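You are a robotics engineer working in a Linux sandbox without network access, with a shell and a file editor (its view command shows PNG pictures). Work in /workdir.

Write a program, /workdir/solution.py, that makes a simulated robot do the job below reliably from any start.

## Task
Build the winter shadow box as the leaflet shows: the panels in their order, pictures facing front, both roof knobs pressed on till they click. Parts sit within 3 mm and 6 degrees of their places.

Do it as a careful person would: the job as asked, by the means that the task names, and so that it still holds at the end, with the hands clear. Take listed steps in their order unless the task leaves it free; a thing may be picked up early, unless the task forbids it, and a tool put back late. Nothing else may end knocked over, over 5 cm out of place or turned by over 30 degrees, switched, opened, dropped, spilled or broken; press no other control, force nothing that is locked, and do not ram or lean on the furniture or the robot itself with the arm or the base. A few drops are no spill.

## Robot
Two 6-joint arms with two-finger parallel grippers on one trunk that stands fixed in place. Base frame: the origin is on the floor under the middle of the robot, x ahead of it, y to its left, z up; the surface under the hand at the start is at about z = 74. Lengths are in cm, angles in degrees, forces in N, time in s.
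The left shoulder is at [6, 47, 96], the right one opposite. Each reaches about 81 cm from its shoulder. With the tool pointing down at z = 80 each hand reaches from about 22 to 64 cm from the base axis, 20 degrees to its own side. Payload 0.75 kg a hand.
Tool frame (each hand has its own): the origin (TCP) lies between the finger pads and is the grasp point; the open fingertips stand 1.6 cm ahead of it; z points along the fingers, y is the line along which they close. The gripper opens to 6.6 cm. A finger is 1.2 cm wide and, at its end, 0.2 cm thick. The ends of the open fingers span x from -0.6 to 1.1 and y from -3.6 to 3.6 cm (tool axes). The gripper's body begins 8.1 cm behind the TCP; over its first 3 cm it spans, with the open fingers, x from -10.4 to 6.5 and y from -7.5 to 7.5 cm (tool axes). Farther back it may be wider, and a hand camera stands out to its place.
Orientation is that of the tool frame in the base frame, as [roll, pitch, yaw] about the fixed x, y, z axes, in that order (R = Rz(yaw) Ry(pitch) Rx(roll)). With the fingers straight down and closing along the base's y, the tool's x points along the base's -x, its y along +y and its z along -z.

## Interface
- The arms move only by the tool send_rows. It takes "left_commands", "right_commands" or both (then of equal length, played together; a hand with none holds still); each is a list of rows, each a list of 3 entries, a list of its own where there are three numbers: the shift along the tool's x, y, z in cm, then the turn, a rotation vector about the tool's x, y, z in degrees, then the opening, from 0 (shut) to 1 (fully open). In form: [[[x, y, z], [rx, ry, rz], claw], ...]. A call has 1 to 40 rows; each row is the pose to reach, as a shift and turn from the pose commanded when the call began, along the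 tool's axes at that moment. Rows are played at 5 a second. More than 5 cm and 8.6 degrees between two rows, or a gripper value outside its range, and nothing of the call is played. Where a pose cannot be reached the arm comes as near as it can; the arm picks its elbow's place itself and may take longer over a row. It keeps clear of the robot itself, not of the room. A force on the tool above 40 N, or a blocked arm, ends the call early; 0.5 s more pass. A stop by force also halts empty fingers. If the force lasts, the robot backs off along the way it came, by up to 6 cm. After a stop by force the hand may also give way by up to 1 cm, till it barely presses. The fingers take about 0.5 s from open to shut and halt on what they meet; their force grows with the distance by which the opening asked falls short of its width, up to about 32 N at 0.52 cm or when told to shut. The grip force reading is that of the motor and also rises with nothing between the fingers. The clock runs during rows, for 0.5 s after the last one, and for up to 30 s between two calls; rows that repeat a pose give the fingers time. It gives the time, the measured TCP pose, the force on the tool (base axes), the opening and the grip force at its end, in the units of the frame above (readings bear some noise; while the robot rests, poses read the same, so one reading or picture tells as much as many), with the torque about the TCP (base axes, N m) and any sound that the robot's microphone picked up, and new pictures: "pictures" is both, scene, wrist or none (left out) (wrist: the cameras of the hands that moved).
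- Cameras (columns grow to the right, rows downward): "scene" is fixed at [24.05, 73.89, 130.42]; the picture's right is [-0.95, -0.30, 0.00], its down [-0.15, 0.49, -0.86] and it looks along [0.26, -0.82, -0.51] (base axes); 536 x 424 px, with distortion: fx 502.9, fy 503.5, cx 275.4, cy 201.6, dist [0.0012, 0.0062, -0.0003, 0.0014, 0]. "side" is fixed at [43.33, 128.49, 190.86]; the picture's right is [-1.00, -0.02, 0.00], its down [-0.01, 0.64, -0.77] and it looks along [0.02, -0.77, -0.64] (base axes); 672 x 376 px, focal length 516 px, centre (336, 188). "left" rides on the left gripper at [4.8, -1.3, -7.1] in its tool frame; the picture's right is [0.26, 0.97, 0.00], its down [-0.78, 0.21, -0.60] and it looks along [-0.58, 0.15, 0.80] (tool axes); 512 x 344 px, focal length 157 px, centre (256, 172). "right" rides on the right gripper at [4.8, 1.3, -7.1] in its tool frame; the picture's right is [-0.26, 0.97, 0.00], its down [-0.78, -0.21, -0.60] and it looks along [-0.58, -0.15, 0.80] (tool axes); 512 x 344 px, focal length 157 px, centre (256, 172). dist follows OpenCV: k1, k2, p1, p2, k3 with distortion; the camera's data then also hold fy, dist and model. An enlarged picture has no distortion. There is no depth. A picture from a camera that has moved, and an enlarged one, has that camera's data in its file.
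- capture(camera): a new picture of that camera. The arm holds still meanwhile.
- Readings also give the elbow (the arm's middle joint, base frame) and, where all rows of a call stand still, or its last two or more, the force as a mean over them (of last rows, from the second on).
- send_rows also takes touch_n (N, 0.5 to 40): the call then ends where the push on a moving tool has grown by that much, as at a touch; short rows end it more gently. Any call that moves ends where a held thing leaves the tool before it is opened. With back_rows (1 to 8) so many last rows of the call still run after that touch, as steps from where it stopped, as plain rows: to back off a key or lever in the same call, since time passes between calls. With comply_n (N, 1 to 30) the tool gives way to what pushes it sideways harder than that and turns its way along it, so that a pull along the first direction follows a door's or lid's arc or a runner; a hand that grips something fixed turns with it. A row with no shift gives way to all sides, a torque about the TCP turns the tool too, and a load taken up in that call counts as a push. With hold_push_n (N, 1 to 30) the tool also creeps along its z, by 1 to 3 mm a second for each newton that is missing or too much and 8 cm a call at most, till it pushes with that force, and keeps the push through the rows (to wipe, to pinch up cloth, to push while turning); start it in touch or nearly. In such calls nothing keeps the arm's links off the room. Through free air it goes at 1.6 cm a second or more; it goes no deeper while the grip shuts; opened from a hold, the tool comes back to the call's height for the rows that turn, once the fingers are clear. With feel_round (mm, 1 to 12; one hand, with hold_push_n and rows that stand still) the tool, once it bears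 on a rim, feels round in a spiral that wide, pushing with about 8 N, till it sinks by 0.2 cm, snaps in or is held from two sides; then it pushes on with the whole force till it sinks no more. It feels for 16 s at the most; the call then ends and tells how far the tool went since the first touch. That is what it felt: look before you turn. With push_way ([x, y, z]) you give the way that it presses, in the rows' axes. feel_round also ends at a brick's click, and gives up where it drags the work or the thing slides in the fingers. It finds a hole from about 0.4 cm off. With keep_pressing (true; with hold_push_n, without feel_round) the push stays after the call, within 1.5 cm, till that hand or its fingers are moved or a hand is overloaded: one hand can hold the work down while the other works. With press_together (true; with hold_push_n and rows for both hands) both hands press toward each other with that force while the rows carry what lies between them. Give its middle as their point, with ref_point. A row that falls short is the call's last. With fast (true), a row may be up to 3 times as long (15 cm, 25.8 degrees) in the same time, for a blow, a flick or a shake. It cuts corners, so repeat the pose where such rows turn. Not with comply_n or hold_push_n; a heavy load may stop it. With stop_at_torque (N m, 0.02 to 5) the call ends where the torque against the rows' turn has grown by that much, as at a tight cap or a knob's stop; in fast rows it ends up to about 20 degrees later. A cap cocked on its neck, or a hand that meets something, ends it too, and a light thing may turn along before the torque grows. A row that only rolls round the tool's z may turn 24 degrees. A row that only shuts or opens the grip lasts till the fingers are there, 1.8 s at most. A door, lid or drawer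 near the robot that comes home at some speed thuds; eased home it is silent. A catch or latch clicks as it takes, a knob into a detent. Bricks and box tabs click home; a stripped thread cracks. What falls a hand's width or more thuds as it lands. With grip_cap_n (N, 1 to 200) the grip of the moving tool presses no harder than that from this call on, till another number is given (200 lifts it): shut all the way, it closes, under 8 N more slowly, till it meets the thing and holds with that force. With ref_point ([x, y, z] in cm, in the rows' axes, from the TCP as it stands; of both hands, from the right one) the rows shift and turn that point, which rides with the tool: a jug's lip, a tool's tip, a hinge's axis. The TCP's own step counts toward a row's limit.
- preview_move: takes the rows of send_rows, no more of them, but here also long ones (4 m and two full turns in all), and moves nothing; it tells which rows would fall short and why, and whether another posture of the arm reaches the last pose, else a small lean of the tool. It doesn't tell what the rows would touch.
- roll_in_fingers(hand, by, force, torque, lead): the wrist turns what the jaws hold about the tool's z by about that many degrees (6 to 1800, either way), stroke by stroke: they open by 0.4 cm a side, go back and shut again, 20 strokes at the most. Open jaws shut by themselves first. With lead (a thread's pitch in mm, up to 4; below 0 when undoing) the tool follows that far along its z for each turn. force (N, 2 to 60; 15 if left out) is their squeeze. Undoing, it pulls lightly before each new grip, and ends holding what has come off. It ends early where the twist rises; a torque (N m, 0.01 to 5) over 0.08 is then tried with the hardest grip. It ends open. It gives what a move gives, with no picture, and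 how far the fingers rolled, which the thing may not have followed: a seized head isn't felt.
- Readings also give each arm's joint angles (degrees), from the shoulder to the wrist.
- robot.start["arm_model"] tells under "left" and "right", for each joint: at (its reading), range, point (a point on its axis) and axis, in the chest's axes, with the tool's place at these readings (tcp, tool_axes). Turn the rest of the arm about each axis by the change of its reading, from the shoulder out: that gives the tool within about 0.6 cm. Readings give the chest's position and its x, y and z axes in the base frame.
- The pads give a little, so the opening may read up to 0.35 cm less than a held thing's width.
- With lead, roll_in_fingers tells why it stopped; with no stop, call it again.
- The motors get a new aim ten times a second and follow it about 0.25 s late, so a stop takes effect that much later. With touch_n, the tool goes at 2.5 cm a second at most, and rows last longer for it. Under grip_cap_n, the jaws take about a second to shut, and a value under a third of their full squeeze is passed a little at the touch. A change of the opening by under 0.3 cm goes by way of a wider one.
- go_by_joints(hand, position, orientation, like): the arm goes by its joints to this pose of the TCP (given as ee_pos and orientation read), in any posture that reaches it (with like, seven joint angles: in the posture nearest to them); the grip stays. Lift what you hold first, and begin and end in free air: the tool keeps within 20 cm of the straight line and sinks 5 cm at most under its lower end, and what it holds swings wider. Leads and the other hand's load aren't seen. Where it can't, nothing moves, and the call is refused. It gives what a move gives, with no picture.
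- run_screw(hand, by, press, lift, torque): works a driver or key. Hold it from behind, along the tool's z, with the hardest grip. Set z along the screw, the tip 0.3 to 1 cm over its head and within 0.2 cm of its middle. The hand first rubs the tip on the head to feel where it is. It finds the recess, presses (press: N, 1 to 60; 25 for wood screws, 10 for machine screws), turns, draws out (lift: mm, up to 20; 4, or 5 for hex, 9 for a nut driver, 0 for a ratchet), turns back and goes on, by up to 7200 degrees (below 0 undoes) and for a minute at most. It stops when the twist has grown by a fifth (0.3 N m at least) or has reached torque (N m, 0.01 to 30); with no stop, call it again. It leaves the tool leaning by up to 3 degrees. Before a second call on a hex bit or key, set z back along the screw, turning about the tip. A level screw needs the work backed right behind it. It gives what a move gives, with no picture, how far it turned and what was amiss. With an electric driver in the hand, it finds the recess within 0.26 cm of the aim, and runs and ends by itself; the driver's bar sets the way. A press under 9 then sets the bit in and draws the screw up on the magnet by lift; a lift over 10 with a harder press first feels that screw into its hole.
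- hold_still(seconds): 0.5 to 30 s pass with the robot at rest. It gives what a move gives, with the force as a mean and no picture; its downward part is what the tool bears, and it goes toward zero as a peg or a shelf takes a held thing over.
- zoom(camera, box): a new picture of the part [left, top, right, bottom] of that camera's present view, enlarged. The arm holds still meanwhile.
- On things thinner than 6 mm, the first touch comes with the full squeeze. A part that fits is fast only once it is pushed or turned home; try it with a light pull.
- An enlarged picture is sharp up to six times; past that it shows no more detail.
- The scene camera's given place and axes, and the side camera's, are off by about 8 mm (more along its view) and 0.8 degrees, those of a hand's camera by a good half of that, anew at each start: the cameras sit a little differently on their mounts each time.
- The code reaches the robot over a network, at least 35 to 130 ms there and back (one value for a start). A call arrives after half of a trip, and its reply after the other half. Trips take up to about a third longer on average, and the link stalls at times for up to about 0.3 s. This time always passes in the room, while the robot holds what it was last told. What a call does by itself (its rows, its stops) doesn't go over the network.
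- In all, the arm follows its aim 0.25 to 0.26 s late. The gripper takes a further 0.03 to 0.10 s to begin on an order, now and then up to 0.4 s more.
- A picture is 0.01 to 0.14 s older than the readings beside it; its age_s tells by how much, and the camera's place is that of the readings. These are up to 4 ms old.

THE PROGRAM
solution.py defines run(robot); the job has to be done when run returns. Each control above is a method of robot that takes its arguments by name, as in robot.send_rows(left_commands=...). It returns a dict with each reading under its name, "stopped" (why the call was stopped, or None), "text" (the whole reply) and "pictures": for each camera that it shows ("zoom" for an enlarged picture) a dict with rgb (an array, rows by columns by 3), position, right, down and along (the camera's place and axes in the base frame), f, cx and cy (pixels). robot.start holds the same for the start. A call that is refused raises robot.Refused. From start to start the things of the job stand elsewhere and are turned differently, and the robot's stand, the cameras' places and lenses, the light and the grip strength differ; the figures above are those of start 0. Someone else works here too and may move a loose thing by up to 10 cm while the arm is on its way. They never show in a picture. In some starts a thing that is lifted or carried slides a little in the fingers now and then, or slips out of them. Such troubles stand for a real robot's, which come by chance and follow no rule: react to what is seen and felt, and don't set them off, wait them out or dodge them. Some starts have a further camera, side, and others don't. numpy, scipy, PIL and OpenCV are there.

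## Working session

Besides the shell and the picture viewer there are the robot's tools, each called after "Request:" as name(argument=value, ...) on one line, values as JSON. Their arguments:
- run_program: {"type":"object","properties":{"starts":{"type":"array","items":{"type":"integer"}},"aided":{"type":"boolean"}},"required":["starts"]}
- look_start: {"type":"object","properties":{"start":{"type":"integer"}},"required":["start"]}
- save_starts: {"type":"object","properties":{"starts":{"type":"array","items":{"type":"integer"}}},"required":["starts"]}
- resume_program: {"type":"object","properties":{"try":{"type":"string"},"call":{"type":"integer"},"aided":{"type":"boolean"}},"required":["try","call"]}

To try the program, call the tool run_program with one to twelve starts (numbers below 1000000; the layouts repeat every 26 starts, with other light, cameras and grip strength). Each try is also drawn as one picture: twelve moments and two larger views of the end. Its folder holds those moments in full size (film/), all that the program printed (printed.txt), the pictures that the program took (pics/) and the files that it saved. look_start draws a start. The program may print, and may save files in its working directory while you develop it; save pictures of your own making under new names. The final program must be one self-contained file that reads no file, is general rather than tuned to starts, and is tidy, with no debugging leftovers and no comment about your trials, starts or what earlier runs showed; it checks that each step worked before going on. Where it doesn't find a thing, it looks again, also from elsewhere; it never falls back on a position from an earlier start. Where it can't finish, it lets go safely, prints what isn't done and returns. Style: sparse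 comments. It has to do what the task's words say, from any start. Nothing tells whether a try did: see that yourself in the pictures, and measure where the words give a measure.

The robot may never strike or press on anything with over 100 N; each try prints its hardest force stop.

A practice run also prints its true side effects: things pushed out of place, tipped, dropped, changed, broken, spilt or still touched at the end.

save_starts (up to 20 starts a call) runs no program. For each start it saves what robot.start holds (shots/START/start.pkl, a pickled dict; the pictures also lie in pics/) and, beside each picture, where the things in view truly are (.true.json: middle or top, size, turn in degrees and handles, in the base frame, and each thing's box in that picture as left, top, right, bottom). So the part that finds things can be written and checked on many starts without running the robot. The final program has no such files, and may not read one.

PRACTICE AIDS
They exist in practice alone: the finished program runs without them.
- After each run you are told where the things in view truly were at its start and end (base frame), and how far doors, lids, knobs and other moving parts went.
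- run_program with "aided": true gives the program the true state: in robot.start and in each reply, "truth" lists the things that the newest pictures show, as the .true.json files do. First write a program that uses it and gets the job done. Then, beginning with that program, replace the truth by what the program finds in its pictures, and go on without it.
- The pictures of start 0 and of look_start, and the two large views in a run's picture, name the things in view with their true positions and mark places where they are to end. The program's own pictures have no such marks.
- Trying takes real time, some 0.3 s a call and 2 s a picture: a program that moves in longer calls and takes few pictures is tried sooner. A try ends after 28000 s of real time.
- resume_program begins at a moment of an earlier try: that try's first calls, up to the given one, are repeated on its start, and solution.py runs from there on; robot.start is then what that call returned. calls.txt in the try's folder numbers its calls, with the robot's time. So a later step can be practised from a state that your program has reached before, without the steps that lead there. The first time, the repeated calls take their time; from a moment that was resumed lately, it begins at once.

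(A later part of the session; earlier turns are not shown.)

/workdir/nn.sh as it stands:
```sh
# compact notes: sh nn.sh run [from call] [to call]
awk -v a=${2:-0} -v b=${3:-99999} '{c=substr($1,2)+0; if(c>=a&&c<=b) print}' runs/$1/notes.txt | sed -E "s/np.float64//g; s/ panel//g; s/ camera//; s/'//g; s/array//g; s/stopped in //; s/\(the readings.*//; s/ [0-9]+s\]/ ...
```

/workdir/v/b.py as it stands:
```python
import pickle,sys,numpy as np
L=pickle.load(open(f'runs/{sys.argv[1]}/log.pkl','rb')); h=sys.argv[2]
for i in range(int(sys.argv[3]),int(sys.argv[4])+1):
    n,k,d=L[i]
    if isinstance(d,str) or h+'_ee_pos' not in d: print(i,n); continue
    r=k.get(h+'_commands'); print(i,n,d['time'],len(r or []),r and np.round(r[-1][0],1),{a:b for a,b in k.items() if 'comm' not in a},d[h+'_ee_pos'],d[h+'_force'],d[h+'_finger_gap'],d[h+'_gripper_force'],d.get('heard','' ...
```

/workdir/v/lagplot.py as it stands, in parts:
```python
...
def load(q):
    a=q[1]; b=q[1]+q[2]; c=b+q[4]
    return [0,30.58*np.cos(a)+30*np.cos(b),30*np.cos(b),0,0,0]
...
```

Request:
run_program(starts=[83,119,120,127,116,115,73,109,93,94,101,89], aided=true)

```text
start 83: the program ran to its end; ended at 174 s after 71 calls; force stops 0; side effects: none; picture: runs/018_start83/film.png
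truly, at the start (base frame, cm): grooved frame middle [49.8, -15.0, 81.3], turned 89.0 degrees; arch panel middle [59.8, 1.8, 79.6], turned -91.0 degrees; snowman panel middle [65.9, -32.7, 79.6], turned -91.0 degrees; fir panel middle [45.5, 2.0, 79.6], turned -91.0 degrees; cottage panel middle [52.1, -32.5, 79.6], turned -91.0 degrees; tower panel middle [66.5, 1.7, 79.6], turned -91.0 degrees; mountain panel middle [59.1, -32.6, 79.6], turned -91.0 degrees; sky panel middle [52.4, 1.9, 79.6], turned -91.0 degrees; roof board middle [55.9, -56.1, 75.6], turned 139.0 degrees; battery tea light middle [40.8, 17.8, 76.4], turned -60.0 degrees; battery tea light middle [68.6, -8.4, 76.4], turned 16.0 degrees; roof knob middle [45.8, -35.7, 75.6], turned -2.0 degrees; roof knob middle [43.7, -43.0, 75.6], turned 57.0 degrees; slotted kit board middle [55.3, -15.4, 75.1], turned -91.0 degrees
truly, at the end (base frame, cm): grooved frame middle [29.0, 0.7, 80.7], turned -88.0 degrees; arch panel middle [59.8, 1.8, 79.6], turned -91.0 degrees; snowman panel middle [61.4, -31.7, 79.0], turned -91.0 degrees; fir panel middle [45.5, 1.9, 79.6], turned -91.0 degrees; cottage panel middle [52.1, -32.5, 79.6], turned -91.0 degrees; tower panel middle [66.5, 1.7, 79.6], turned -91.0 degrees; mountain panel middle [58.9, -32.6, 79.6], turned -91.0 degrees; sky panel middle [52.3, 1.9, 79.6], turned -91.0 degrees; roof board middle [55.9, -56.1, 75.6], turned 139.0 degrees; battery tea light middle [40.8, 17.8, 76.4], turned -60.0 degrees; battery tea light middle [68.6, -8.4, 76.4], turned 16.0 degrees; roof knob middle [45.8, -35.8, 75.6], turned -2.0 degrees; roof knob middle [43.7, -43.0, 75.6], turned 57.0 degrees; slotted kit board middle [55.3, -15.4, 75.1], turned -91.0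 degrees
Traceback (most recent call last):
  File "solution.py", line 2014, in run
    try: _run(r)
         ~~~~^^^
  File "solution.py", line 1971, in run
    job.look(arm); checkpoint(job)
                   ~~~~~~~~~~^^^^^
  File "solution.py", line 2035, in checkpoint
    _pk.dump(([plain(n) for n in N], b.belief.P, plain(b)), open('ck%d.pkl' % _st['call'], 'wb')); note('CHECKPOINT')
    ~~~~~~~~^^^^^^^^^^^^^^^^^^^^^^^^^^^^^^^^^^^^^^^^^^^^^^^^^^^^^^^^^^^^^^^^^^^^^^^^^^^^^^^^^^^^^
AttributeError: Can't get local object 'run.<locals>.refuse'

cpu 38 wall 317

start 119: the program ran to its end; ended at 156 s after 72 calls; force stops 0; side effects: none; picture: runs/018_start119/film.png
truly, at the start (base frame, cm): grooved frame middle [44.0, -11.1, 81.1], turned -81.0 degrees; arch panel middle [64.7, 10.2, 79.6], turned -90.0 degrees; snowman panel middle [71.3, -24.2, 79.6], turned -90.0 degrees; fir panel middle [50.5, 10.2, 79.6], turned -90.0 degrees; cottage panel middle [57.5, -24.2, 79.6], turned -90.0 degrees; tower panel middle [71.5, 10.2, 79.6], turned -90.0 degrees; mountain panel middle [64.5, -24.2, 79.6], turned -90.0 degrees; sky panel middle [57.3, 10.2, 79.6], turned -90.0 degrees; roof board middle [58.3, -44.8, 75.7], turned 16.0 degrees; battery tea light middle [51.9, 20.6, 76.4], turned 19.0 degrees; battery tea light middle [63.2, 37.3, 75.8], turned -76.0 degrees; roof knob middle [50.4, -27.8, 75.6], turned -107.0 degrees; roof knob middle [49.9, -32.4, 75.6], turned 135.0 degrees; folded blue t-shirt middle [64.7, 70.1, 77.1], turned -89.0 degrees; folded blue t-shirt middle [65.7, 70.5, 75.0], turned -91.0 degrees; slotted kit board middle [60.5, -7.0, 75.1], turned -90.0 degrees
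truly, at the end (base frame, cm): grooved frame middle [31.6, 0.1, 80.7], turned -90.0 degrees; arch panel middle [64.7, 10.2, 79.6], turned -90.0 degrees; snowman panel middle [67.6, -17.7, 78.6], turned -100.0 degrees; fir panel middle [50.5, 10.2, 79.6], turned -90.0 degrees; cottage panel middle [57.5, -24.2, 79.6], turned -90.0 degrees; tower panel middle [71.5, 10.2, 79.6], turned -90.0 degrees; mountain panel middle [64.2, -24.2, 79.6], turned -90.0 degrees; sky panel middle [57.3, 10.2, 79.6], turned -90.0 degrees; roof board middle [58.3, -44.8, 75.7], turned 16.0 degrees; battery tea light middle [51.9, 20.6, 76.4], turned 19.0 degrees; battery tea light middle [63.2, 37.3, 75.8], turned -76.0 degrees; roof knob middle [50.4, -27.8, 75.6], turned -107.0 degrees; roof knob middle [49.9, -32.4, 75.6], turned 135.0 degrees; slotted kit board middle [60.5, -7.0, 75.1], turned -90.0 degrees
Traceback (most recent call last):
  File "solution.py", line 2014, in run
    try: _run(r)
         ~~~~^^^
  File "solution.py", line 1971, in run
    job.look(arm); checkpoint(job)
                   ~~~~~~~~~~^^^^^
  File "solution.py", line 2035, in checkpoint
    _pk.dump(([plain(n) for n in N], b.belief.P, plain(b)), open('ck%d.pkl' % _st['call'], 'wb')); note('CHECKPOINT')
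    ~~~~~~~~^^^^^^^^^^^^^^^^^^^^^^^^^^^^^^^^^^^^^^^^^^^^^^^^^^^^^^^^^^^^^^^^^^^^^^^^^^^^^^^^^^^^^
AttributeError: Can't get local object 'run.<locals>.refuse'

cpu 33 wall 296

start 120: the program ran to its end; ended at 169 s after 76 calls; force stops 0; side effects: none; picture: runs/018_start120/film.png
truly, at the start (base frame, cm): grooved frame middle [45.3, -11.4, 81.1], turned 99.0 degrees; arch panel middle [64.7, 10.2, 79.6], turned -90.0 degrees; snowman panel middle [71.3, -24.2, 79.6], turned -90.0 degrees; fir panel middle [50.5, 10.2, 79.6], turned -90.0 degrees; cottage panel middle [57.5, -24.2, 79.6], turned -90.0 degrees; tower panel middle [71.5, 10.2, 79.6], turned -90.0 degrees; mountain panel middle [64.5, -24.2, 79.6], turned -90.0 degrees; sky panel middle [57.3, 10.2, 79.6], turned -90.0 degrees; roof board middle [64.8, -44.8, 75.7], turned -80.0 degrees; battery tea light middle [55.2, 34.0, 75.8], turned 120.0 degrees; battery tea light middle [47.9, 32.6, 76.2], turned -122.0 degrees; roof knob middle [50.0, -26.0, 75.6], turned 90.0 degrees; roof knob middle [50.0, -34.0, 75.6], turned 90.0 degrees; slotted kit board middle [60.5, -7.0, 75.1], turned -90.0 degrees
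truly, at the end (base frame, cm): grooved frame middle [30.8, 0.2, 80.7], turned -88.0 degrees; arch panel middle [64.8, 10.2, 79.6], turned -90.0 degrees; snowman panel middle [53.1, -1.8, 74.7], turned -124.0 degrees; fir panel middle [50.2, 10.2, 79.6], turned -90.0 degrees; cottage panel middle [57.5, -24.2, 79.6], turned -90.0 degrees; tower panel middle [71.5, 10.2, 79.6], turned -90.0 degrees; mountain panel middle [64.5, -24.2, 79.6], turned -90.0 degrees; sky panel middle [57.3, 10.2, 79.6], turned -90.0 degrees; roof board middle [64.8, -44.8, 75.7], turned -80.0 degrees; battery tea light middle [55.2, 34.0, 75.8], turned 120.0 degrees; battery tea light middle [47.9, 32.6, 76.2], turned -122.0 degrees; roof knob middle [50.0, -26.0, 75.6], turned 90.0 degrees; roof knob middle [50.0, -34.0, 75.6], turned 90.0 degrees; slotted kit board middle [60.5, -7.0, 75.1], turned -90.0 degrees; shadow box leaflet middle [87.4, -7.9, 87.3], turned -89.0 degrees
Traceback (most recent call last):
  File "solution.py", line 2014, in run
    try: _run(r)
         ~~~~^^^
  File "solution.py", line 1971, in run
    job.look(arm); checkpoint(job)
                   ~~~~~~~~~~^^^^^
  File "solution.py", line 2035, in checkpoint
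    _pk.dump(([plain(n) for n in N], b.belief.P, plain(b)), open('ck%d.pkl' % _st['call'], 'wb')); note('CHECKPOINT')
    ~~~~~~~~^^^^^^^^^^^^^^^^^^^^^^^^^^^^^^^^^^^^^^^^^^^^^^^^^^^^^^^^^^^^^^^^^^^^^^^^^^^^^^^^^^^^^
AttributeError: Can't get local object 'run.<locals>.refuse'

cpu 33 wall 310

start 127: the program ran to its end; ended at 222 s after 84 calls; force stops 0; side effects: none; picture: runs/018_start127/film.png
truly, at the start (base frame, cm): grooved frame middle [39.2, -6.7, 81.1], turned 94.0 degrees; arch panel middle [64.0, 12.8, 79.6], turned -89.0 degrees; snowman panel middle [71.3, -21.5, 79.6], turned -89.0 degrees; fir panel middle [49.8, 12.5, 79.6], turned -89.0 degrees; cottage panel middle [57.5, -21.8, 79.6], turned -89.0 degrees; tower panel middle [70.8, 12.9, 79.6], turned -89.0 degrees; mountain panel middle [64.5, -21.6, 79.6], turned -89.0 degrees; sky panel middle [56.6, 12.6, 79.6], turned -89.0 degrees; roof board middle [57.2, -43.5, 75.7], turned 159.0 degrees; battery tea light middle [52.0, 30.5, 76.4], turned 4.0 degrees; battery tea light middle [71.9, 29.5, 76.4], turned -24.0 degrees; roof knob middle [51.0, -22.5, 75.6], turned 178.0 degrees; roof knob middle [50.2, -31.7, 75.6], turned 91.0 degrees; folded blue t-shirt middle [64.7, 70.0, 77.1], turned -89.0 degrees; folded blue t-shirt middle [65.7, 70.4, 75.0], turned -91.0 degrees; slotted kit board middle [60.2, -4.5, 75.1], turned -89.0 degrees
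truly, at the end (base frame, cm): grooved frame middle [31.0, 0.3, 80.7], turned -89.0 degrees; arch panel middle [64.1, 12.8, 79.6], turned -89.0 degrees; snowman panel middle [67.3, -16.2, 78.6], turned -89.0 degrees; fir panel middle [49.8, 12.5, 79.6], turned -89.0 degrees; cottage panel middle [57.5, -21.8, 79.6], turned -89.0 degrees; tower panel middle [70.8, 12.9, 79.6], turned -89.0 degrees; mountain panel middle [64.3, -21.6, 79.6], turned -89.0 degrees; sky panel middle [56.6, 12.6, 79.6], turned -89.0 degrees; roof board middle [57.2, -43.5, 75.7], turned 159.0 degrees; battery tea light middle [52.0, 30.5, 76.4], turned 4.0 degrees; battery tea light middle [72.0, 29.5, 76.4], turned -24.0 degrees; roof knob middle [51.0, -22.5, 75.6], turned 178.0 degrees; roof knob middle [50.2, -31.7, 75.6], turned 91.0 degrees; slotted kit board middle [60.2, -4.5, 75.1], turned -89.0 degrees
Traceback (most recent call last):
  File "solution.py", line 2014, in run
    try: _run(r)
         ~~~~^^^
  File "solution.py", line 1971, in run
    job.look(arm); checkpoint(job)
                   ~~~~~~~~~~^^^^^
  File "solution.py", line 2035, in checkpoint
    _pk.dump(([plain(n) for n in N], b.belief.P, plain(b)), open('ck%d.pkl' % _st['call'], 'wb')); note('CHECKPOINT')
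    ~~~~~~~~^^^^^^^^^^^^^^^^^^^^^^^^^^^^^^^^^^^^^^^^^^^^^^^^^^^^^^^^^^^^^^^^^^^^^^^^^^^^^^^^^^^^^
AttributeError: Can't get local object 'run.<locals>.refuse'

cpu 70 wall 415

start 116: the program ran to its end; ended at 161 s after 72 calls; force stops 0; side effects: none; picture: runs/018_start116/film.png
truly, at the start (base frame, cm): grooved frame middle [57.1, -7.1, 81.3], turned -91.0 degrees; arch panel middle [60.0, 10.1, 79.6], turned -91.0 degrees; snowman panel middle [66.1, -24.4, 79.6], turned -91.0 degrees; fir panel middle [45.8, 10.3, 79.6], turned -91.0 degrees; cottage panel middle [52.3, -24.2, 79.6], turned -91.0 degrees; tower panel middle [66.8, 10.0, 79.6], turned -91.0 degrees; mountain panel middle [59.3, -24.3, 79.6], turned -91.0 degrees; sky panel middle [52.6, 10.2, 79.6], turned -91.0 degrees; roof board middle [63.0, -46.8, 75.7], turned 53.0 degrees; battery tea light middle [48.4, 30.8, 76.4], turned -174.0 degrees; battery tea light middle [67.7, 25.2, 76.4], turned 166.0 degrees; roof knob middle [45.0, -27.2, 75.6], turned -169.0 degrees; roof knob middle [44.6, -33.9, 75.6], turned 89.0 degrees; slotted kit board middle [55.5, -7.0, 75.1], turned -91.0 degrees
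truly, at the end (base frame, cm): grooved frame middle [30.3, -0.9, 80.7], turned -90.0 degrees; arch panel middle [60.0, 10.1, 79.6], turned -91.0 degrees; snowman panel middle [33.9, -0.4, 81.0], turned -106.0 degrees; fir panel middle [45.8, 10.3, 79.6], turned -91.0 degrees; cottage panel middle [52.3, -24.2, 79.6], turned -91.0 degrees; tower panel middle [66.8, 10.0, 79.6], turned -91.0 degrees; mountain panel middle [59.3, -24.3, 79.6], turned -91.0 degrees; sky panel middle [52.6, 10.2, 79.6], turned -91.0 degrees; roof board middle [62.9, -46.8, 75.7], turned 53.0 degrees; battery tea light middle [48.4, 30.8, 76.4], turned -174.0 degrees; battery tea light middle [67.7, 25.2, 76.4], turned 166.0 degrees; roof knob middle [45.0, -27.2, 75.6], turned -169.0 degrees; roof knob middle [44.6, -33.9, 75.6], turned 89.0 degrees; slotted kit board middle [55.5, -7.0, 75.1], turned -91.0 degrees
Traceback (most recent call last):
  File "solution.py", line 2014, in run
    try: _run(r)
         ~~~~^^^
  File "solution.py", line 1971, in run
    job.look(arm); checkpoint(job)
                   ~~~~~~~~~~^^^^^
  File "solution.py", line 2035, in checkpoint
    _pk.dump(([plain(n) for n in N], b.belief.P, plain(b)), open('ck%d.pkl' % _st['call'], 'wb')); note('CHECKPOINT')
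    ~~~~~~~~^^^^^^^^^^^^^^^^^^^^^^^^^^^^^^^^^^^^^^^^^^^^^^^^^^^^^^^^^^^^^^^^^^^^^^^^^^^^^^^^^^^^^
AttributeError: Can't get local object 'run.<locals>.refuse'

cpu 35 wall 310

start 115: the program ran to its end; ended at 256 s after 116 calls; force stops 2, the hardest at 40 N; side effects: none; picture: runs/018_start115/film.png
truly, at the start (base frame, cm): grooved frame middle [61.9, -7.2, 81.3], turned -84.0 degrees; arch panel middle [59.7, 10.2, 79.6], turned -90.0 degrees; snowman panel middle [66.3, -24.2, 79.6], turned -90.0 degrees; fir panel middle [45.5, 10.2, 79.6], turned -90.0 degrees; cottage panel middle [52.5, -24.2, 79.6], turned -90.0 degrees; tower panel middle [66.5, 10.2, 79.6], turned -90.0 degrees; mountain panel middle [59.5, -24.2, 79.6], turned -90.0 degrees; sky panel middle [52.3, 10.2, 79.6], turned -90.0 degrees; roof board middle [68.7, -45.4, 75.7], turned 85.0 degrees; battery tea light middle [41.2, -4.5, 76.4], turned -89.0 degrees; battery tea light middle [30.0, 4.7, 75.8], turned -38.0 degrees; roof knob middle [44.9, -27.1, 75.6], turned 86.0 degrees; roof knob middle [45.0, -34.0, 75.6], turned 90.0 degrees; slotted kit board middle [55.5, -7.0, 75.1], turned -90.0 degrees
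truly, at the end (base frame, cm): grooved frame middle [29.2, 0.5, 80.7], turned -88.0 degrees; arch panel middle [59.7, 10.2, 79.6], turned -90.0 degrees; snowman panel middle [23.2, 0.7, 88.1], turned -87.0 degrees; fir panel middle [45.5, 10.2, 79.6], turned -90.0 degrees; cottage panel middle [52.5, -24.2, 79.6], turned -90.0 degrees; tower panel middle [66.5, 10.2, 79.6], turned -90.0 degrees; mountain panel middle [59.5, -24.2, 79.6], turned -90.0 degrees; sky panel middle [52.3, 10.2, 79.6], turned -90.0 degrees; roof board middle [68.7, -45.4, 75.7], turned 85.0 degrees; battery tea light middle [31.0, -27.5, 75.8], turned 120.0 degrees; battery tea light middle [31.0, 24.3, 75.8], turned 97.0 degrees; roof knob middle [44.9, -27.1, 75.6], turned 86.0 degrees; roof knob middle [45.0, -34.0, 75.6], turned 90.0 degrees; slotted kit board middle [55.5, -7.0, 75.1], turned -90.0 degrees
Traceback (most recent call last):
  File "solution.py", line 2014, in run
    try: _run(r)
         ~~~~^^^
  File "solution.py", line 1971, in run
    job.look(arm); checkpoint(job)
                   ~~~~~~~~~~^^^^^
  File "solution.py", line 2035, in checkpoint
    _pk.dump(([plain(n) for n in N], b.belief.P, plain(b)), open('ck%d.pkl' % _st['call'], 'wb')); note('CHECKPOINT')
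    ~~~~~~~~^^^^^^^^^^^^^^^^^^^^^^^^^^^^^^^^^^^^^^^^^^^^^^^^^^^^^^^^^^^^^^^^^^^^^^^^^^^^^^^^^^^^^
AttributeError: Can't get local object 'run.<locals>.refuse'

cpu 51 wall 429

start 73: the program ran to its end; ended at 270 s after 121 calls; force stops 0; side effects: none; picture: runs/018_start73/film.png
truly, at the start (base frame, cm): grooved frame middle [57.1, -2.0, 81.3], turned -90.0 degrees; arch panel middle [59.7, 15.2, 79.6], turned -90.0 degrees; snowman panel middle [66.3, -19.2, 79.6], turned -90.0 degrees; fir panel middle [45.5, 15.2, 79.6], turned -90.0 degrees; cottage panel middle [52.5, -19.2, 79.6], turned -90.0 degrees; tower panel middle [66.5, 15.2, 79.6], turned -90.0 degrees; mountain panel middle [59.5, -19.2, 79.6], turned -90.0 degrees; sky panel middle [52.3, 15.2, 79.6], turned -90.0 degrees; roof board middle [58.6, -38.2, 75.7], turned -103.0 degrees; battery tea light middle [35.5, -2.9, 75.8], turned 141.0 degrees; battery tea light middle [34.7, 5.3, 75.8], turned 14.0 degrees; roof knob middle [45.0, -21.0, 75.6], turned 90.0 degrees; roof knob middle [45.0, -29.0, 75.6], turned 90.0 degrees; folded blue t-shirt middle [59.7, 75.0, 77.1], turned -89.0 degrees; folded blue t-shirt middle [60.7, 75.4, 75.0], turned -91.0 degrees
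truly, at the end (base frame, cm): grooved frame middle [29.6, 0.0, 80.7], turned -88.0 degrees; arch panel middle [59.7, 15.2, 79.6], turned -90.0 degrees; snowman panel middle [44.2, -2.5, 74.7], turned -91.0 degrees; fir panel middle [45.5, 15.2, 79.6], turned -90.0 degrees; cottage panel middle [52.5, -19.2, 79.6], turned -90.0 degrees; tower panel middle [66.5, 15.2, 79.6], turned -90.0 degrees; mountain panel middle [59.5, -19.2, 79.6], turned -90.0 degrees; sky panel middle [52.3, 15.2, 79.6], turned -90.0 degrees; roof board middle [58.6, -38.2, 75.7], turned -103.0 degrees; battery tea light middle [32.1, -23.9, 75.8], turned 7.0 degrees; battery tea light middle [31.8, 24.0, 75.8], turned 149.0 degrees; roof knob middle [45.0, -21.0, 75.6], turned 90.0 degrees; roof knob middle [45.0, -29.0, 75.6], turned 90.0 degrees; slotted kit board middle [55.5, -2.0, 75.1], turned -90.0 degrees; shadow box leaflet middle [83.0, 0.2, 87.3], turned -89.0 degrees
Traceback (most recent call last):
  File "solution.py", line 2014, in run
    try: _run(r)
         ~~~~^^^
  File "solution.py", line 1971, in run
    job.look(arm); checkpoint(job)
                   ~~~~~~~~~~^^^^^
  File "solution.py", line 2035, in checkpoint
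    _pk.dump(([plain(n) for n in N], b.belief.P, plain(b)), open('ck%d.pkl' % _st['call'], 'wb')); note('CHECKPOINT')
    ~~~~~~~~^^^^^^^^^^^^^^^^^^^^^^^^^^^^^^^^^^^^^^^^^^^^^^^^^^^^^^^^^^^^^^^^^^^^^^^^^^^^^^^^^^^^^
AttributeError: Can't get local object 'run.<locals>.refuse'

cpu 55 wall 457

start 109: the program ran to its end; ended at 304 s after 121 calls; force stops 9, the hardest at 40 N; side effects: none; picture: runs/018_start109/film.png
truly, at the start (base frame, cm): grooved frame middle [49.8, -15.0, 81.3], turned 89.0 degrees; arch panel middle [59.8, 1.8, 79.6], turned -91.0 degrees; snowman panel middle [65.9, -32.7, 79.6], turned -91.0 degrees; fir panel middle [45.5, 2.0, 79.6], turned -91.0 degrees; cottage panel middle [52.1, -32.5, 79.6], turned -91.0 degrees; tower panel middle [66.5, 1.7, 79.6], turned -91.0 degrees; mountain panel middle [59.1, -32.6, 79.6], turned -91.0 degrees; sky panel middle [52.4, 1.9, 79.6], turned -91.0 degrees; roof board middle [55.9, -56.1, 75.6], turned 139.0 degrees; battery tea light middle [40.8, 17.8, 76.4], turned -60.0 degrees; battery tea light middle [68.6, -8.4, 76.4], turned 16.0 degrees; roof knob middle [45.8, -35.7, 75.6], turned -2.0 degrees; roof knob middle [43.7, -43.0, 75.6], turned 57.0 degrees; slotted kit board middle [55.3, -15.4, 75.1], turned -91.0 degrees
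truly, at the end (base frame, cm): grooved frame middle [28.3, -1.4, 80.7], turned -92.0 degrees; arch panel middle [59.8, 1.8, 79.6], turned -91.0 degrees; snowman panel middle [61.2, -28.9, 79.1], turned -90.0 degrees; fir panel middle [45.6, 1.9, 79.6], turned -91.0 degrees; cottage panel middle [52.2, -32.5, 79.6], turned -91.0 degrees; tower panel middle [66.6, 1.7, 79.6], turned -91.0 degrees; mountain panel middle [58.9, -32.6, 79.6], turned -91.0 degrees; sky panel middle [52.4, 1.9, 79.6], turned -91.0 degrees; roof board middle [56.0, -56.1, 75.6], turned 139.0 degrees; battery tea light middle [40.9, 17.8, 76.4], turned -60.0 degrees; battery tea light middle [68.7, -8.4, 76.4], turned 16.0 degrees; roof knob middle [45.8, -35.8, 75.6], turned -2.0 degrees; roof knob middle [43.8, -43.0, 75.6], turned 57.0 degrees; slotted kit board middle [55.4, -15.4, 75.1], turned -91.0 degrees
Traceback (most recent call last):
  File "solution.py", line 2014, in run
    try: _run(r)
         ~~~~^^^
  File "solution.py", line 1971, in run
    job.look(arm); checkpoint(job)
                   ~~~~~~~~~~^^^^^
  File "solution.py", line 2035, in checkpoint
    _pk.dump(([plain(n) for n in N], b.belief.P, plain(b)), open('ck%d.pkl' % _st['call'], 'wb')); note('CHECKPOINT')
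    ~~~~~~~~^^^^^^^^^^^^^^^^^^^^^^^^^^^^^^^^^^^^^^^^^^^^^^^^^^^^^^^^^^^^^^^^^^^^^^^^^^^^^^^^^^^^^
AttributeError: Can't get local object 'run.<locals>.refuse'

cpu 77 wall 477

start 93: the program ran to its end; ended at 166 s after 70 calls; force stops 0; side effects: none; picture: runs/018_start93/film.png
truly, at the start (base frame, cm): grooved frame middle [44.0, -11.1, 81.1], turned -81.0 degrees; arch panel middle [64.7, 10.2, 79.6], turned -90.0 degrees; snowman panel middle [71.3, -24.2, 79.6], turned -90.0 degrees; fir panel middle [50.5, 10.2, 79.6], turned -90.0 degrees; cottage panel middle [57.5, -24.2, 79.6], turned -90.0 degrees; tower panel middle [71.5, 10.2, 79.6], turned -90.0 degrees; mountain panel middle [64.5, -24.2, 79.6], turned -90.0 degrees; sky panel middle [57.3, 10.2, 79.6], turned -90.0 degrees; roof board middle [58.3, -44.8, 75.7], turned 16.0 degrees; battery tea light middle [51.9, 20.6, 76.4], turned 19.0 degrees; battery tea light middle [63.2, 37.2, 75.8], turned -76.0 degrees; roof knob middle [50.4, -27.8, 75.6], turned -107.0 degrees; roof knob middle [49.9, -32.4, 75.6], turned 135.0 degrees; slotted kit board middle [60.5, -7.0, 75.1], turned -90.0 degrees
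truly, at the end (base frame, cm): grooved frame middle [31.2, -1.6, 80.7], turned -91.0 degrees; arch panel middle [64.7, 10.2, 79.6], turned -90.0 degrees; snowman panel middle [27.6, -1.5, 78.8], turned -14.0 degrees; fir panel middle [50.5, 10.2, 79.6], turned -90.0 degrees; cottage panel middle [57.5, -24.2, 79.6], turned -90.0 degrees; tower panel middle [71.5, 10.2, 79.6], turned -90.0 degrees; mountain panel middle [64.5, -24.2, 79.6], turned -90.0 degrees; sky panel middle [57.3, 10.2, 79.6], turned -90.0 degrees; roof board middle [58.3, -44.8, 75.7], turned 16.0 degrees; battery tea light middle [51.9, 20.6, 76.4], turned 19.0 degrees; battery tea light middle [63.2, 37.2, 75.8], turned -76.0 degrees; roof knob middle [50.4, -27.8, 75.6], turned -107.0 degrees; roof knob middle [49.9, -32.4, 75.6], turned 135.0 degrees; slotted kit board middle [60.5, -7.0, 75.1], turned -90.0 degrees
Traceback (most recent call last):
  File "solution.py", line 2014, in run
    try: _run(r)
         ~~~~^^^
  File "solution.py", line 1971, in run
    job.look(arm); checkpoint(job)
                   ~~~~~~~~~~^^^^^
  File "solution.py", line 2035, in checkpoint
    _pk.dump(([plain(n) for n in N], b.belief.P, plain(b)), open('ck%d.pkl' % _st['call'], 'wb')); note('CHECKPOINT')
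    ~~~~~~~~^^^^^^^^^^^^^^^^^^^^^^^^^^^^^^^^^^^^^^^^^^^^^^^^^^^^^^^^^^^^^^^^^^^^^^^^^^^^^^^^^^^^^
AttributeError: Can't get local object 'run.<locals>.refuse'

cpu 40 wall 301

start 94: the program ran to its end; ended at 168 s after 73 calls; force stops 0; side effects: none; picture: runs/018_start94/film.png
truly, at the start (base frame, cm): grooved frame middle [45.3, -11.4, 81.1], turned 99.0 degrees; arch panel middle [64.7, 10.2, 79.6], turned -90.0 degrees; snowman panel middle [71.3, -24.2, 79.6], turned -90.0 degrees; fir panel middle [50.5, 10.2, 79.6], turned -90.0 degrees; cottage panel middle [57.5, -24.2, 79.6], turned -90.0 degrees; tower panel middle [71.5, 10.2, 79.6], turned -90.0 degrees; mountain panel middle [64.5, -24.2, 79.6], turned -90.0 degrees; sky panel middle [57.3, 10.2, 79.6], turned -90.0 degrees; roof board middle [64.8, -44.8, 75.7], turned -80.0 degrees; battery tea light middle [55.2, 34.0, 75.8], turned 120.0 degrees; battery tea light middle [47.9, 32.7, 76.2], turned -122.0 degrees; roof knob middle [50.0, -26.0, 75.6], turned 90.0 degrees; roof knob middle [50.0, -34.0, 75.6], turned 90.0 degrees; slotted kit board middle [60.5, -7.0, 75.1], turned -90.0 degrees
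truly, at the end (base frame, cm): grooved frame middle [30.8, 0.0, 80.7], turned -88.0 degrees; arch panel middle [64.7, 10.2, 79.6], turned -90.0 degrees; snowman panel middle [41.5, 1.3, 75.9], turned -87.0 degrees; fir panel middle [50.5, 10.2, 79.6], turned -90.0 degrees; cottage panel middle [57.5, -24.2, 79.6], turned -90.0 degrees; tower panel middle [71.5, 10.2, 79.6], turned -90.0 degrees; mountain panel middle [64.5, -24.2, 79.6], turned -90.0 degrees; sky panel middle [57.3, 10.2, 79.6], turned -90.0 degrees; roof board middle [64.8, -44.8, 75.7], turned -80.0 degrees; battery tea light middle [55.2, 34.0, 75.8], turned 120.0 degrees; battery tea light middle [47.9, 32.7, 76.2], turned -122.0 degrees; roof knob middle [50.0, -26.0, 75.6], turned 90.0 degrees; roof knob middle [50.0, -34.0, 75.6], turned 90.0 degrees; slotted kit board middle [60.5, -7.0, 75.1], turned -90.0 degrees
Traceback (most recent call last):
  File "solution.py", line 2014, in run
    try: _run(r)
         ~~~~^^^
  File "solution.py", line 1971, in run
    job.look(arm); checkpoint(job)
                   ~~~~~~~~~~^^^^^
  File "solution.py", line 2035, in checkpoint
    _pk.dump(([plain(n) for n in N], b.belief.P, plain(b)), open('ck%d.pkl' % _st['call'], 'wb')); note('CHECKPOINT')
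    ~~~~~~~~^^^^^^^^^^^^^^^^^^^^^^^^^^^^^^^^^^^^^^^^^^^^^^^^^^^^^^^^^^^^^^^^^^^^^^^^^^^^^^^^^^^^^
AttributeError: Can't get local object 'run.<locals>.refuse'

cpu 33 wall 316

start 101: the program ran to its end; ended at 215 s after 86 calls; force stops 0; side effects: none; picture: runs/018_start101/film.png
truly, at the start (base frame, cm): grooved frame middle [39.2, -6.7, 81.1], turned 94.0 degrees; arch panel middle [64.0, 12.8, 79.6], turned -89.0 degrees; snowman panel middle [71.3, -21.5, 79.6], turned -89.0 degrees; fir panel middle [49.8, 12.5, 79.6], turned -89.0 degrees; cottage panel middle [57.5, -21.8, 79.6], turned -89.0 degrees; tower panel middle [70.8, 12.9, 79.6], turned -89.0 degrees; mountain panel middle [64.5, -21.6, 79.6], turned -89.0 degrees; sky panel middle [56.6, 12.6, 79.6], turned -89.0 degrees; roof board middle [57.2, -43.5, 75.7], turned 159.0 degrees; battery tea light middle [52.0, 30.5, 76.4], turned 4.0 degrees; battery tea light middle [71.9, 29.5, 76.4], turned -24.0 degrees; roof knob middle [51.0, -22.5, 75.6], turned 178.0 degrees; roof knob middle [50.2, -31.7, 75.6], turned 91.0 degrees; folded blue t-shirt middle [64.7, 70.0, 77.1], turned -89.0 degrees; folded blue t-shirt middle [65.7, 70.4, 75.0], turned -91.0 degrees
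truly, at the end (base frame, cm): grooved frame middle [30.9, 0.1, 80.7], turned -90.0 degrees; arch panel middle [64.1, 12.8, 79.6], turned -89.0 degrees; snowman panel middle [71.7, -18.6, 76.1], turned -113.0 degrees; fir panel middle [49.8, 12.5, 79.6], turned -89.0 degrees; cottage panel middle [57.5, -21.8, 79.6], turned -89.0 degrees; tower panel middle [70.8, 12.9, 79.6], turned -89.0 degrees; mountain panel middle [64.3, -21.6, 79.6], turned -89.0 degrees; sky panel middle [56.6, 12.6, 79.6], turned -89.0 degrees; roof board middle [57.2, -43.5, 75.7], turned 159.0 degrees; battery tea light middle [52.0, 30.5, 76.4], turned 4.0 degrees; battery tea light middle [72.0, 29.5, 76.4], turned -24.0 degrees; roof knob middle [51.0, -22.5, 75.6], turned 178.0 degrees; roof knob middle [50.2, -31.7, 75.6], turned 91.0 degrees; slotted kit board middle [60.2, -4.5, 75.1], turned -89.0 degrees
Traceback (most recent call last):
  File "solution.py", line 2014, in run
    try: _run(r)
         ~~~~^^^
  File "solution.py", line 1971, in run
    job.look(arm); checkpoint(job)
                   ~~~~~~~~~~^^^^^
  File "solution.py", line 2035, in checkpoint
    _pk.dump(([plain(n) for n in N], b.belief.P, plain(b)), open('ck%d.pkl' % _st['call'], 'wb')); note('CHECKPOINT')
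    ~~~~~~~~^^^^^^^^^^^^^^^^^^^^^^^^^^^^^^^^^^^^^^^^^^^^^^^^^^^^^^^^^^^^^^^^^^^^^^^^^^^^^^^^^^^^^
AttributeError: Can't get local object 'run.<locals>.refuse'

cpu 68 wall 389

start 89: the program ran to its end; ended at 263 s after 115 calls; force stops 2, the hardest at 40 N; side effects: none; picture: runs/018_start89/film.png
truly, at the start (base frame, cm): grooved frame middle [61.9, -7.2, 81.3], turned -84.0 degrees; arch panel middle [59.7, 10.2, 79.6], turned -90.0 degrees; snowman panel middle [66.3, -24.2, 79.6], turned -90.0 degrees; fir panel middle [45.5, 10.2, 79.6], turned -90.0 degrees; cottage panel middle [52.5, -24.2, 79.6], turned -90.0 degrees; tower panel middle [66.5, 10.2, 79.6], turned -90.0 degrees; mountain panel middle [59.5, -24.2, 79.6], turned -90.0 degrees; sky panel middle [52.3, 10.2, 79.6], turned -90.0 degrees; roof board middle [68.7, -45.4, 75.7], turned 85.0 degrees; battery tea light middle [41.2, -4.5, 76.4], turned -89.0 degrees; battery tea light middle [30.0, 4.7, 75.8], turned -38.0 degrees; roof knob middle [44.9, -27.1, 75.6], turned 86.0 degrees; roof knob middle [45.0, -34.0, 75.6], turned 90.0 degrees; slotted kit board middle [55.5, -7.0, 75.1], turned -90.0 degrees
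truly, at the end (base frame, cm): grooved frame middle [29.8, 0.4, 80.7], turned -90.0 degrees; arch panel middle [59.7, 10.2, 79.6], turned -90.0 degrees; snowman panel middle [63.3, -12.2, 74.7], turned -130.0 degrees; fir panel middle [45.5, 10.2, 79.6], turned -90.0 degrees; cottage panel middle [52.5, -24.2, 79.6], turned -90.0 degrees; tower panel middle [66.5, 10.2, 79.6], turned -90.0 degrees; mountain panel middle [59.2, -24.2, 79.6], turned -90.0 degrees; sky panel middle [52.3, 10.2, 79.6], turned -90.0 degrees; roof board middle [68.7, -45.4, 75.7], turned 85.0 degrees; battery tea light middle [30.9, -27.4, 75.8], turned 91.0 degrees; battery tea light middle [30.9, 24.3, 75.8], turned 96.0 degrees; roof knob middle [44.9, -27.1, 75.6], turned 86.0 degrees; roof knob middle [45.0, -34.0, 75.6], turned 90.0 degrees; slotted kit board middle [55.5, -7.0, 75.1], turned -90.0 degrees
Traceback (most recent call last):
  File "solution.py", line 2014, in run
    try: _run(r)
         ~~~~^^^
  File "solution.py", line 1971, in run
    job.look(arm); checkpoint(job)
                   ~~~~~~~~~~^^^^^
  File "solution.py", line 2035, in checkpoint
    _pk.dump(([plain(n) for n in N], b.belief.P, plain(b)), open('ck%d.pkl' % _st['call'], 'wb')); note('CHECKPOINT')
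    ~~~~~~~~^^^^^^^^^^^^^^^^^^^^^^^^^^^^^^^^^^^^^^^^^^^^^^^^^^^^^^^^^^^^^^^^^^^^^^^^^^^^^^^^^^^^^
AttributeError: Can't get local object 'run.<locals>.refuse'

cpu 54 wall 448
```

```bash
cd /workdir && for r in runs/018_*; do r=$(basename $r); echo "$r $(sh nn.sh $r | awk '/choose snowman/{p=1; printf "ask %s ", $12} p&&/ lean /{printf "lean %s %s | ", $3,$6} p&&/ press /{n++; m=$3; printf "%s ", $6} p&&/ snug /{print "| n",n,"push",m,"snug",$4,$6,$8}')"; done; sh nn.sh 018_start109 25 104 | grep -v -E "look|cand|fit " | cut -c1-120 | head -70
```

```text
018_start101 ask -28 lean -.35 False | -.32 1.18 3.31 | n 3 push 3.0 snug 1.25 -1.01 -8.96
018_start109 ask 0 
018_start115 ask -16 lean -.24 False | .15 1.41 3.22 | n 3 push 3.0 snug 1.13 -1.24 -5.66
018_start116 ask -12 lean -.33 True | .19 1.18 2.94 | n 3 push 3.0 snug .27 -.53 .34
018_start119 ask -28 lean -.34 True | .39 .79 1.14 1.46 1.55 3.89 | n 6 push 3.0 snug 1.89 -1.59 -10.65
018_start120 ask -28 lean -.32 True | .26 .6 .82 1.01 1.05 3.2 | n 6 push 3.0 snug 1.22 -.9 -6.7
018_start127 ask -28 lean -.36 True | -.05 1.14 3.08 | n 3 push 3.0 snug .94 -.06 -6.69
018_start73 ask -12 lean -.27 False | .19 .2 1.13 2.55 | n 4 push 3.0 snug .86 -.72 -5.33
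018_start83 ask 0 
018_start89 ask -16 lean -.25 True | .43 .69 .75 2.82 | n 4 push 3.0 snug -.1 -.03 1.19
018_start93 ask -32 lean -.36 True | .11 2.14 4.2 | n 3 push 3.0 snug 1.82 -1.57 -10.88
018_start94 ask -28 lean -.33 True | .17 .28 1.75 3.96 | n 4 push 3.0 snug .92 -1.33 -4.45
 28 frame way -.86 .5 3.66 3.58 
 28 frame way -.86 .5 3.66 3.58 
 28 frame way -.86 .5 3.66 3.58 
 28 choose frame right .9 6.8 .02 9.44 -0. -.26 -.97 0 46. -32. 51. -14. 59. -123. 
 28 carry 34 28. -0. -90
 35 reach frame .01 .05 .02 
 36 gap 1.78 .91 2.34 6.21 32.3
 37 carried -.45 -.19 -.17 .06 .17 -.53 17.1 14.8 -4.9 1.78
 38 carried -.02 .63 -1.01 .98 .41 -.19 1.4 -.1 -14.1 1.78
 39 carried .1 .26 -.4 .48 .21 -.11 .2 .6 -14.3 1.78
 40 carried .08 .18 -.07 .18 -.05 -.12 17.1 18.6 -8.8 1.78
 41 carried -.02 -.15 .21 -.48 -.08 -.27 12.7 16.5 -8.9 1.78
 42 carried .03 -.26 .11 -.37 -.21 -.15 6.8 10.9 -10.4 1.78
 43 carried .06 -.02 .21 .02 -.25 .27 -7.1 -14.7 -5.6 1.78
 44 carried .14 .08 .1 .13 -.11 -.27 -3.3 -5.5 -3.1 1.78
 45 carried .24 .06 .16 .32 -.58 .23 -10.8 -16.7 -5.5 1.78
 46 carried .11 -.06 -.13 -.23 -.23 .25 8. 13.8 -10.3 1.78
 47 carried 2.45 1.69 .67 2.97 -1.44 1.73 25.6 13.5 -6.1 2.16
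 48 STOP row 6 right hand : the force on the tool passed its limit at 40 N 
 49 STOP row 6 right hand : the force on the tool passed its limit at 40 N 
 49 carried 2.95 5.29 2.18 7.28 .08 18.62 2.1 -6.4 -4.3 1.28
 50 STOP row 4 right hand : the force on the tool passed its limit at 40 N 
 51 STOP row 5 right hand : the force on the tool passed its limit at 40 N 
 56 TROUBLE the frame has slipped from the fingers
 57 frame way 1.02 .94 1.14 1.24 
 57 choose frame left .0 -6.8 -3.42 9.44 0. .26 -.97 0 -66. -43. 70. 16. 59. 94. 
 57 carry 8 28. -0. -90
 61 TROUBLE the frame is not where it was
 80 ends 299.15 26.4 -10.0 336 211.76 24.28 -14.75 516 
 80 found frame | 26.6 -9.8 80.7 -24 T 28.0 -9.8 80.7 -23.0 0 
 80 frame way 3.91 3.86 3.9 3.85 
 80 choose frame left .0 -6.8 -1.78 9.44 -0. -.26 -.97 0 -72. -34. 54. -12. 57. -132. 
 80 carry 9 28. -0. -90
 87 reach frame .02 -.01 .04 
 88 gap 1.78 -6.43 21.25 1.57 33.3
 89 carried .29 .29 -.13 .14 -.18 .81 9.6 -26.5 -7.1 1.78
 90 carried -.25 1.04 -1.55 1.39 1.41 1.01 2.9 1.7 -17.1 1.78
 91 carried -.07 .86 -1.46 1.29 .94 .53 12.4 -18.2 -17.1 1.78
 92 STOP row 3 left hand : the force on the tool passed its limit at 40 N 
 93 STOP row 4 left hand : the force on the tool passed its limit at 40 N 
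 93 carried -.04 .89 -1.44 1.22 .76 .48 .3 -.3 -3.6 1.78
 94 STOP row 3 left hand : the force on the tool passed its limit at 40 N 
 95 STOP row 6 left hand : the force on the tool passed its limit at 40 N 
 95 carried 2. -.92 -.76 .09 .67 21.25 -2.4 7.8 -2.6 1.78
 96 STOP row 4 left hand : the force on the tool passed its limit at 40 N 
 97 carried 1.05 -.95 1.22 .13 -1.57 -1.7 6.8 -12.5 -10.3 1.78
 103 frame | 26.9 -1.5 80.7 -93 T 28.3 -1.4 80.7 -92.0 0 
 103 choose snowman right 2.6 2.66 -0. 10.23 -.5 0. -.87 0 2. -23. 35. 30. 74. 88. 
```

```bash
cd /workdir && python3 v/b.py 018_start109 right 43 56 | cut -c1-170; python3 - <<'E'
import pickle
L=pickle.load(open('runs/018_start109/log.pkl','rb'))
for i in range(44,52):
    r=L[i][2]; print(i,r['right_joint angles'],r['right_orientation'],r['left_ee_pos'],r['left_elbow'], [ (t['centre'],t['yaw'],t['tilt']) for t in r.get('truth') or [] if 'frame' in t['name']])
print(L[47][2]['text'][:600])
E
sh nn.sh 017_start109 28 60 | grep -E "choose|carr" | cut -c1-120; ls runs/018_start109/film; cat runs/018_start109/calls.txt | sed -n 46,50p
```

```text
43 send_rows 110.8 14 [-2.4 -0.6  1. ] {} [30.66, -6.02, 85.77] [-7.1, -14.7, -5.6] 1.78 32.8  
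44 send_rows 114.9 17 [ 2.6 -1.5  1.2] {} [33.87, -5.43, 85.44] [-3.3, -5.5, -3.1] 1.78 33.0  
45 send_rows 118.8 16 [ 1.6 -0.7  0.6] {} [35.6, -6.21, 85.42] [-10.8, -16.7, -5.5] 1.78 33.3  
46 send_rows 122.8 17 [ 1.3  0.3 -1.3] {} [35.28, -7.31, 84.97] [8.0, 13.8, -10.3] 1.78 32.9  
47 send_rows 126.8 17 [0.9 1.8 0.2] {} [35.66, -8.44, 85.95] [25.6, 13.5, -6.1] 2.16 32.6  
48 send_rows 128.4 18 [2.6 4.  1.1] {} [36.08, -8.65, 86.24] [-5.1, -12.3, -3.2] 2.16 33.0  stopped in row 6 (right hand): the force on the tool passed its limit at 40 N 
49 send_rows 130.1 13 [ 4.6  6.4 -0.1] {} [36.5, -8.24, 87.45] [2.1, -6.4, -4.3] 1.28 24.5  stopped in row 6 (right hand): the force on the tool passed its limit at 40 N 
50 send_rows 131.4 12 [6.6 6.4 1.2] {} [36.93, -8.42, 88.49] [-6.5, -11.4, -3.3] 0.0 23.7  stopped in row 4 (right hand): the force on the tool passed its limit at 40 N (
51 send_rows 132.8 10 [7.8 5.6 4.2] {} [36.9, -8.34, 88.72] [-5.3, -9.2, -4.2] 0.0 23.9  stopped in row 5 (right hand): the force on the tool passed its limit at 40 N (th
52 send_rows 135.8 12 [-0.9  0.6  5.6] {} [37.11, -7.38, 83.56] [-10.6, -12.3, 2.6] 0.0 24.0  
53 send_rows 136.8 2 [-1.  -0.8 -0.1] {} [37.78, -7.8, 83.34] [-10.7, -12.0, 0.7] 0.0 24.5  
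54 send_rows 137.8 2 [ 0.5  0.4 -0.1] {} [37.68, -7.66, 83.33] [-3.2, -4.5, 0.6] 0.0 24.1  
55 send_rows 139.4 3 [0. 0. 0.] {} [37.67, -7.64, 83.33] [-4.7, -6.3, 0.2] 4.62 0.1  
56 send_rows 141.4 7 [ 0.9  0.3 -8.2] {} [38.14, -7.31, 89.62] [-1.4, -0.2, -7.4] 4.62 0.0  
44 [62.1, 37.2, 0.0, 75.5, -15.9, 70.3, -60.6] [-176.0, -14.5, -52.2] [27.84, 32.81, 103.21] [-0.4, 51.99, 125.5] [([31.7, -13.8, 82.7], 42.0, 2)]
45 [58.5, 41.8, 0.0, 66.8, -11.5, 79.4, -36.3] [-175.9, -13.1, -82.8] [27.84, 32.82, 103.22] [-0.4, 51.99, 125.5] [([30.1, -12.1, 82.7], 11.0, 2)]
46 [55.7, 43.3, 0.0, 64.8, -5.2, 83.9, -10.0] [-177.2, -12.7, -113.6] [27.84, 32.82, 103.23] [-0.4, 51.99, 125.5] [([28.1, -9.4, 82.4], -20.0, 1)]
47 [52.5, 39.2, 0.0, 70.0, -0.1, 80.2, 15.4] [-177.4, -9.0, -143.1] [27.83, 32.82, 103.24] [-0.4, 51.99, 125.5] [([28.0, -9.7, 82.9], -27.0, 5)]
48 [51.9, 38.1, 0.0, 71.2, -0.1, 78.8, 20.0] [-177.1, -7.5, -148.3] [27.83, 32.83, 103.26] [-0.4, 51.99, 125.5] [([28.3, -9.8, 83.1], -28.0, 5)]
49 [51.3, 36.1, 0.0, 72.0, 1.2, 76.7, 27.7] [-178.7, -4.8, -156.8] [27.83, 32.83, 103.26] [-0.4, 51.99, 125.5] [([28.1, -9.6, 83.6], -27.0, 8)]
50 [50.6, 34.4, 0.0, 73.0, 1.7, 75.7, 33.0] [-179.7, -3.4, -162.9] [27.84, 32.83, 103.26] [-0.4, 51.99, 125.5] [([28.4, -10.0, 83.4], -28.0, 10)]
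51 [50.3, 33.4, 0.0, 74.2, 2.8, 74.1, 39.2] [179.0, -3.0, -169.7] [27.84, 32.83, 103.26] [-0.4, 51.99, 125.5] [([28.4, -10.0, 83.5], -28.0, 10)]
time: 126.8
left_ee_pos: [27.83, 32.82, 103.24]
left_orientation: [-177.4, 13.5, -179.6]
left_force: [1.7, -2.0, 0.5]
left_torque: [0.01, 0.02, 0.01]
left_finger_gap: 6.6
left_gripper_force: 0.1
left_joint angles: [37.8, -26.6, 0.0, 122.0, -6.5, 72.5, 39.1]
left_elbow: [-0.4, 51.99, 125.5]
right_ee_pos: [35.66, -8.44, 85.95]
right_orientation: [-177.4, -9.0, -143.1]
right_force: [25.6, 13.5, -6.1]
right_torque: [-0.29, -0.61, 0.84]
right_finger_gap: 2.16
right_gripper_force: 32.6
right_joint angles: [52.5, 39.2, 0.0, 70.0, -0.1, 80.2, 15.4]
right_elbow: [20.39, -28.31, 115.51]
right joints all
 28 choose frame right .9 6.8 .02 9.44 -0. -.26 -.97 0 46. -32. 51. -14. 59. -123. 
 28 carry 33 28. -0. -90
 37 carried -.06 -.14 -.12 -.09 .2 .35 16.4 17.1 -6.3 1.78
 38 carried -.17 .42 -.77 .75 .74 -.29 .9 -.2 -14.4 1.78
 39 carried -.03 .18 -.25 .19 -.08 -.14 16.6 18.5 -8.9 1.78
 40 carried .03 0. .06 .07 -.19 -.1 -3.6 -2.5 -11.9 1.78
 41 carried .06 -.06 .01 -.21 .09 -.34 11.8 15.7 -9.8 1.78
 42 carried -.13 -.2 .08 -.06 -.03 .05 8.2 14.6 -9.7 1.78
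 43 carried .15 .06 .15 -.08 -.47 -.09 -6.3 -15. -4.9 1.78
 44 carried .12 .12 .09 .19 -.16 .29 -9.4 -16.8 -4.2 1.78
 45 carried .14 -.03 .04 -.02 -.37 -.07 -11.3 -16.6 -5.8 1.78
 46 carried .12 -.09 -.2 -.2 -.24 .17 12.3 18.6 -8.6 1.78
 47 carried .26 .13 -.11 .12 -.33 .16 6.9 8.7 -10.7 1.78
 48 carried .18 -.04 -.22 -.13 -.25 .04 11.8 16.1 -8.6 1.78
 54 choose tea light left 1.9 -.79 -.29 2.31 .26 .09 -.96 0 -47. -46. 92. 22. 38. 96. 
00_0s.png
01_19s.png
02_54s.png
03_77s.png
04_98s.png
05_119s.png
06_136s.png
07_163s.png
08_197s.png
09_239s.png
10_266s.png
11_304s.png
46 122.8 s send_rows
47 126.8 s send_rows
48 128.4 s send_rows
49 130.1 s send_rows
50 131.4 s send_rows
```

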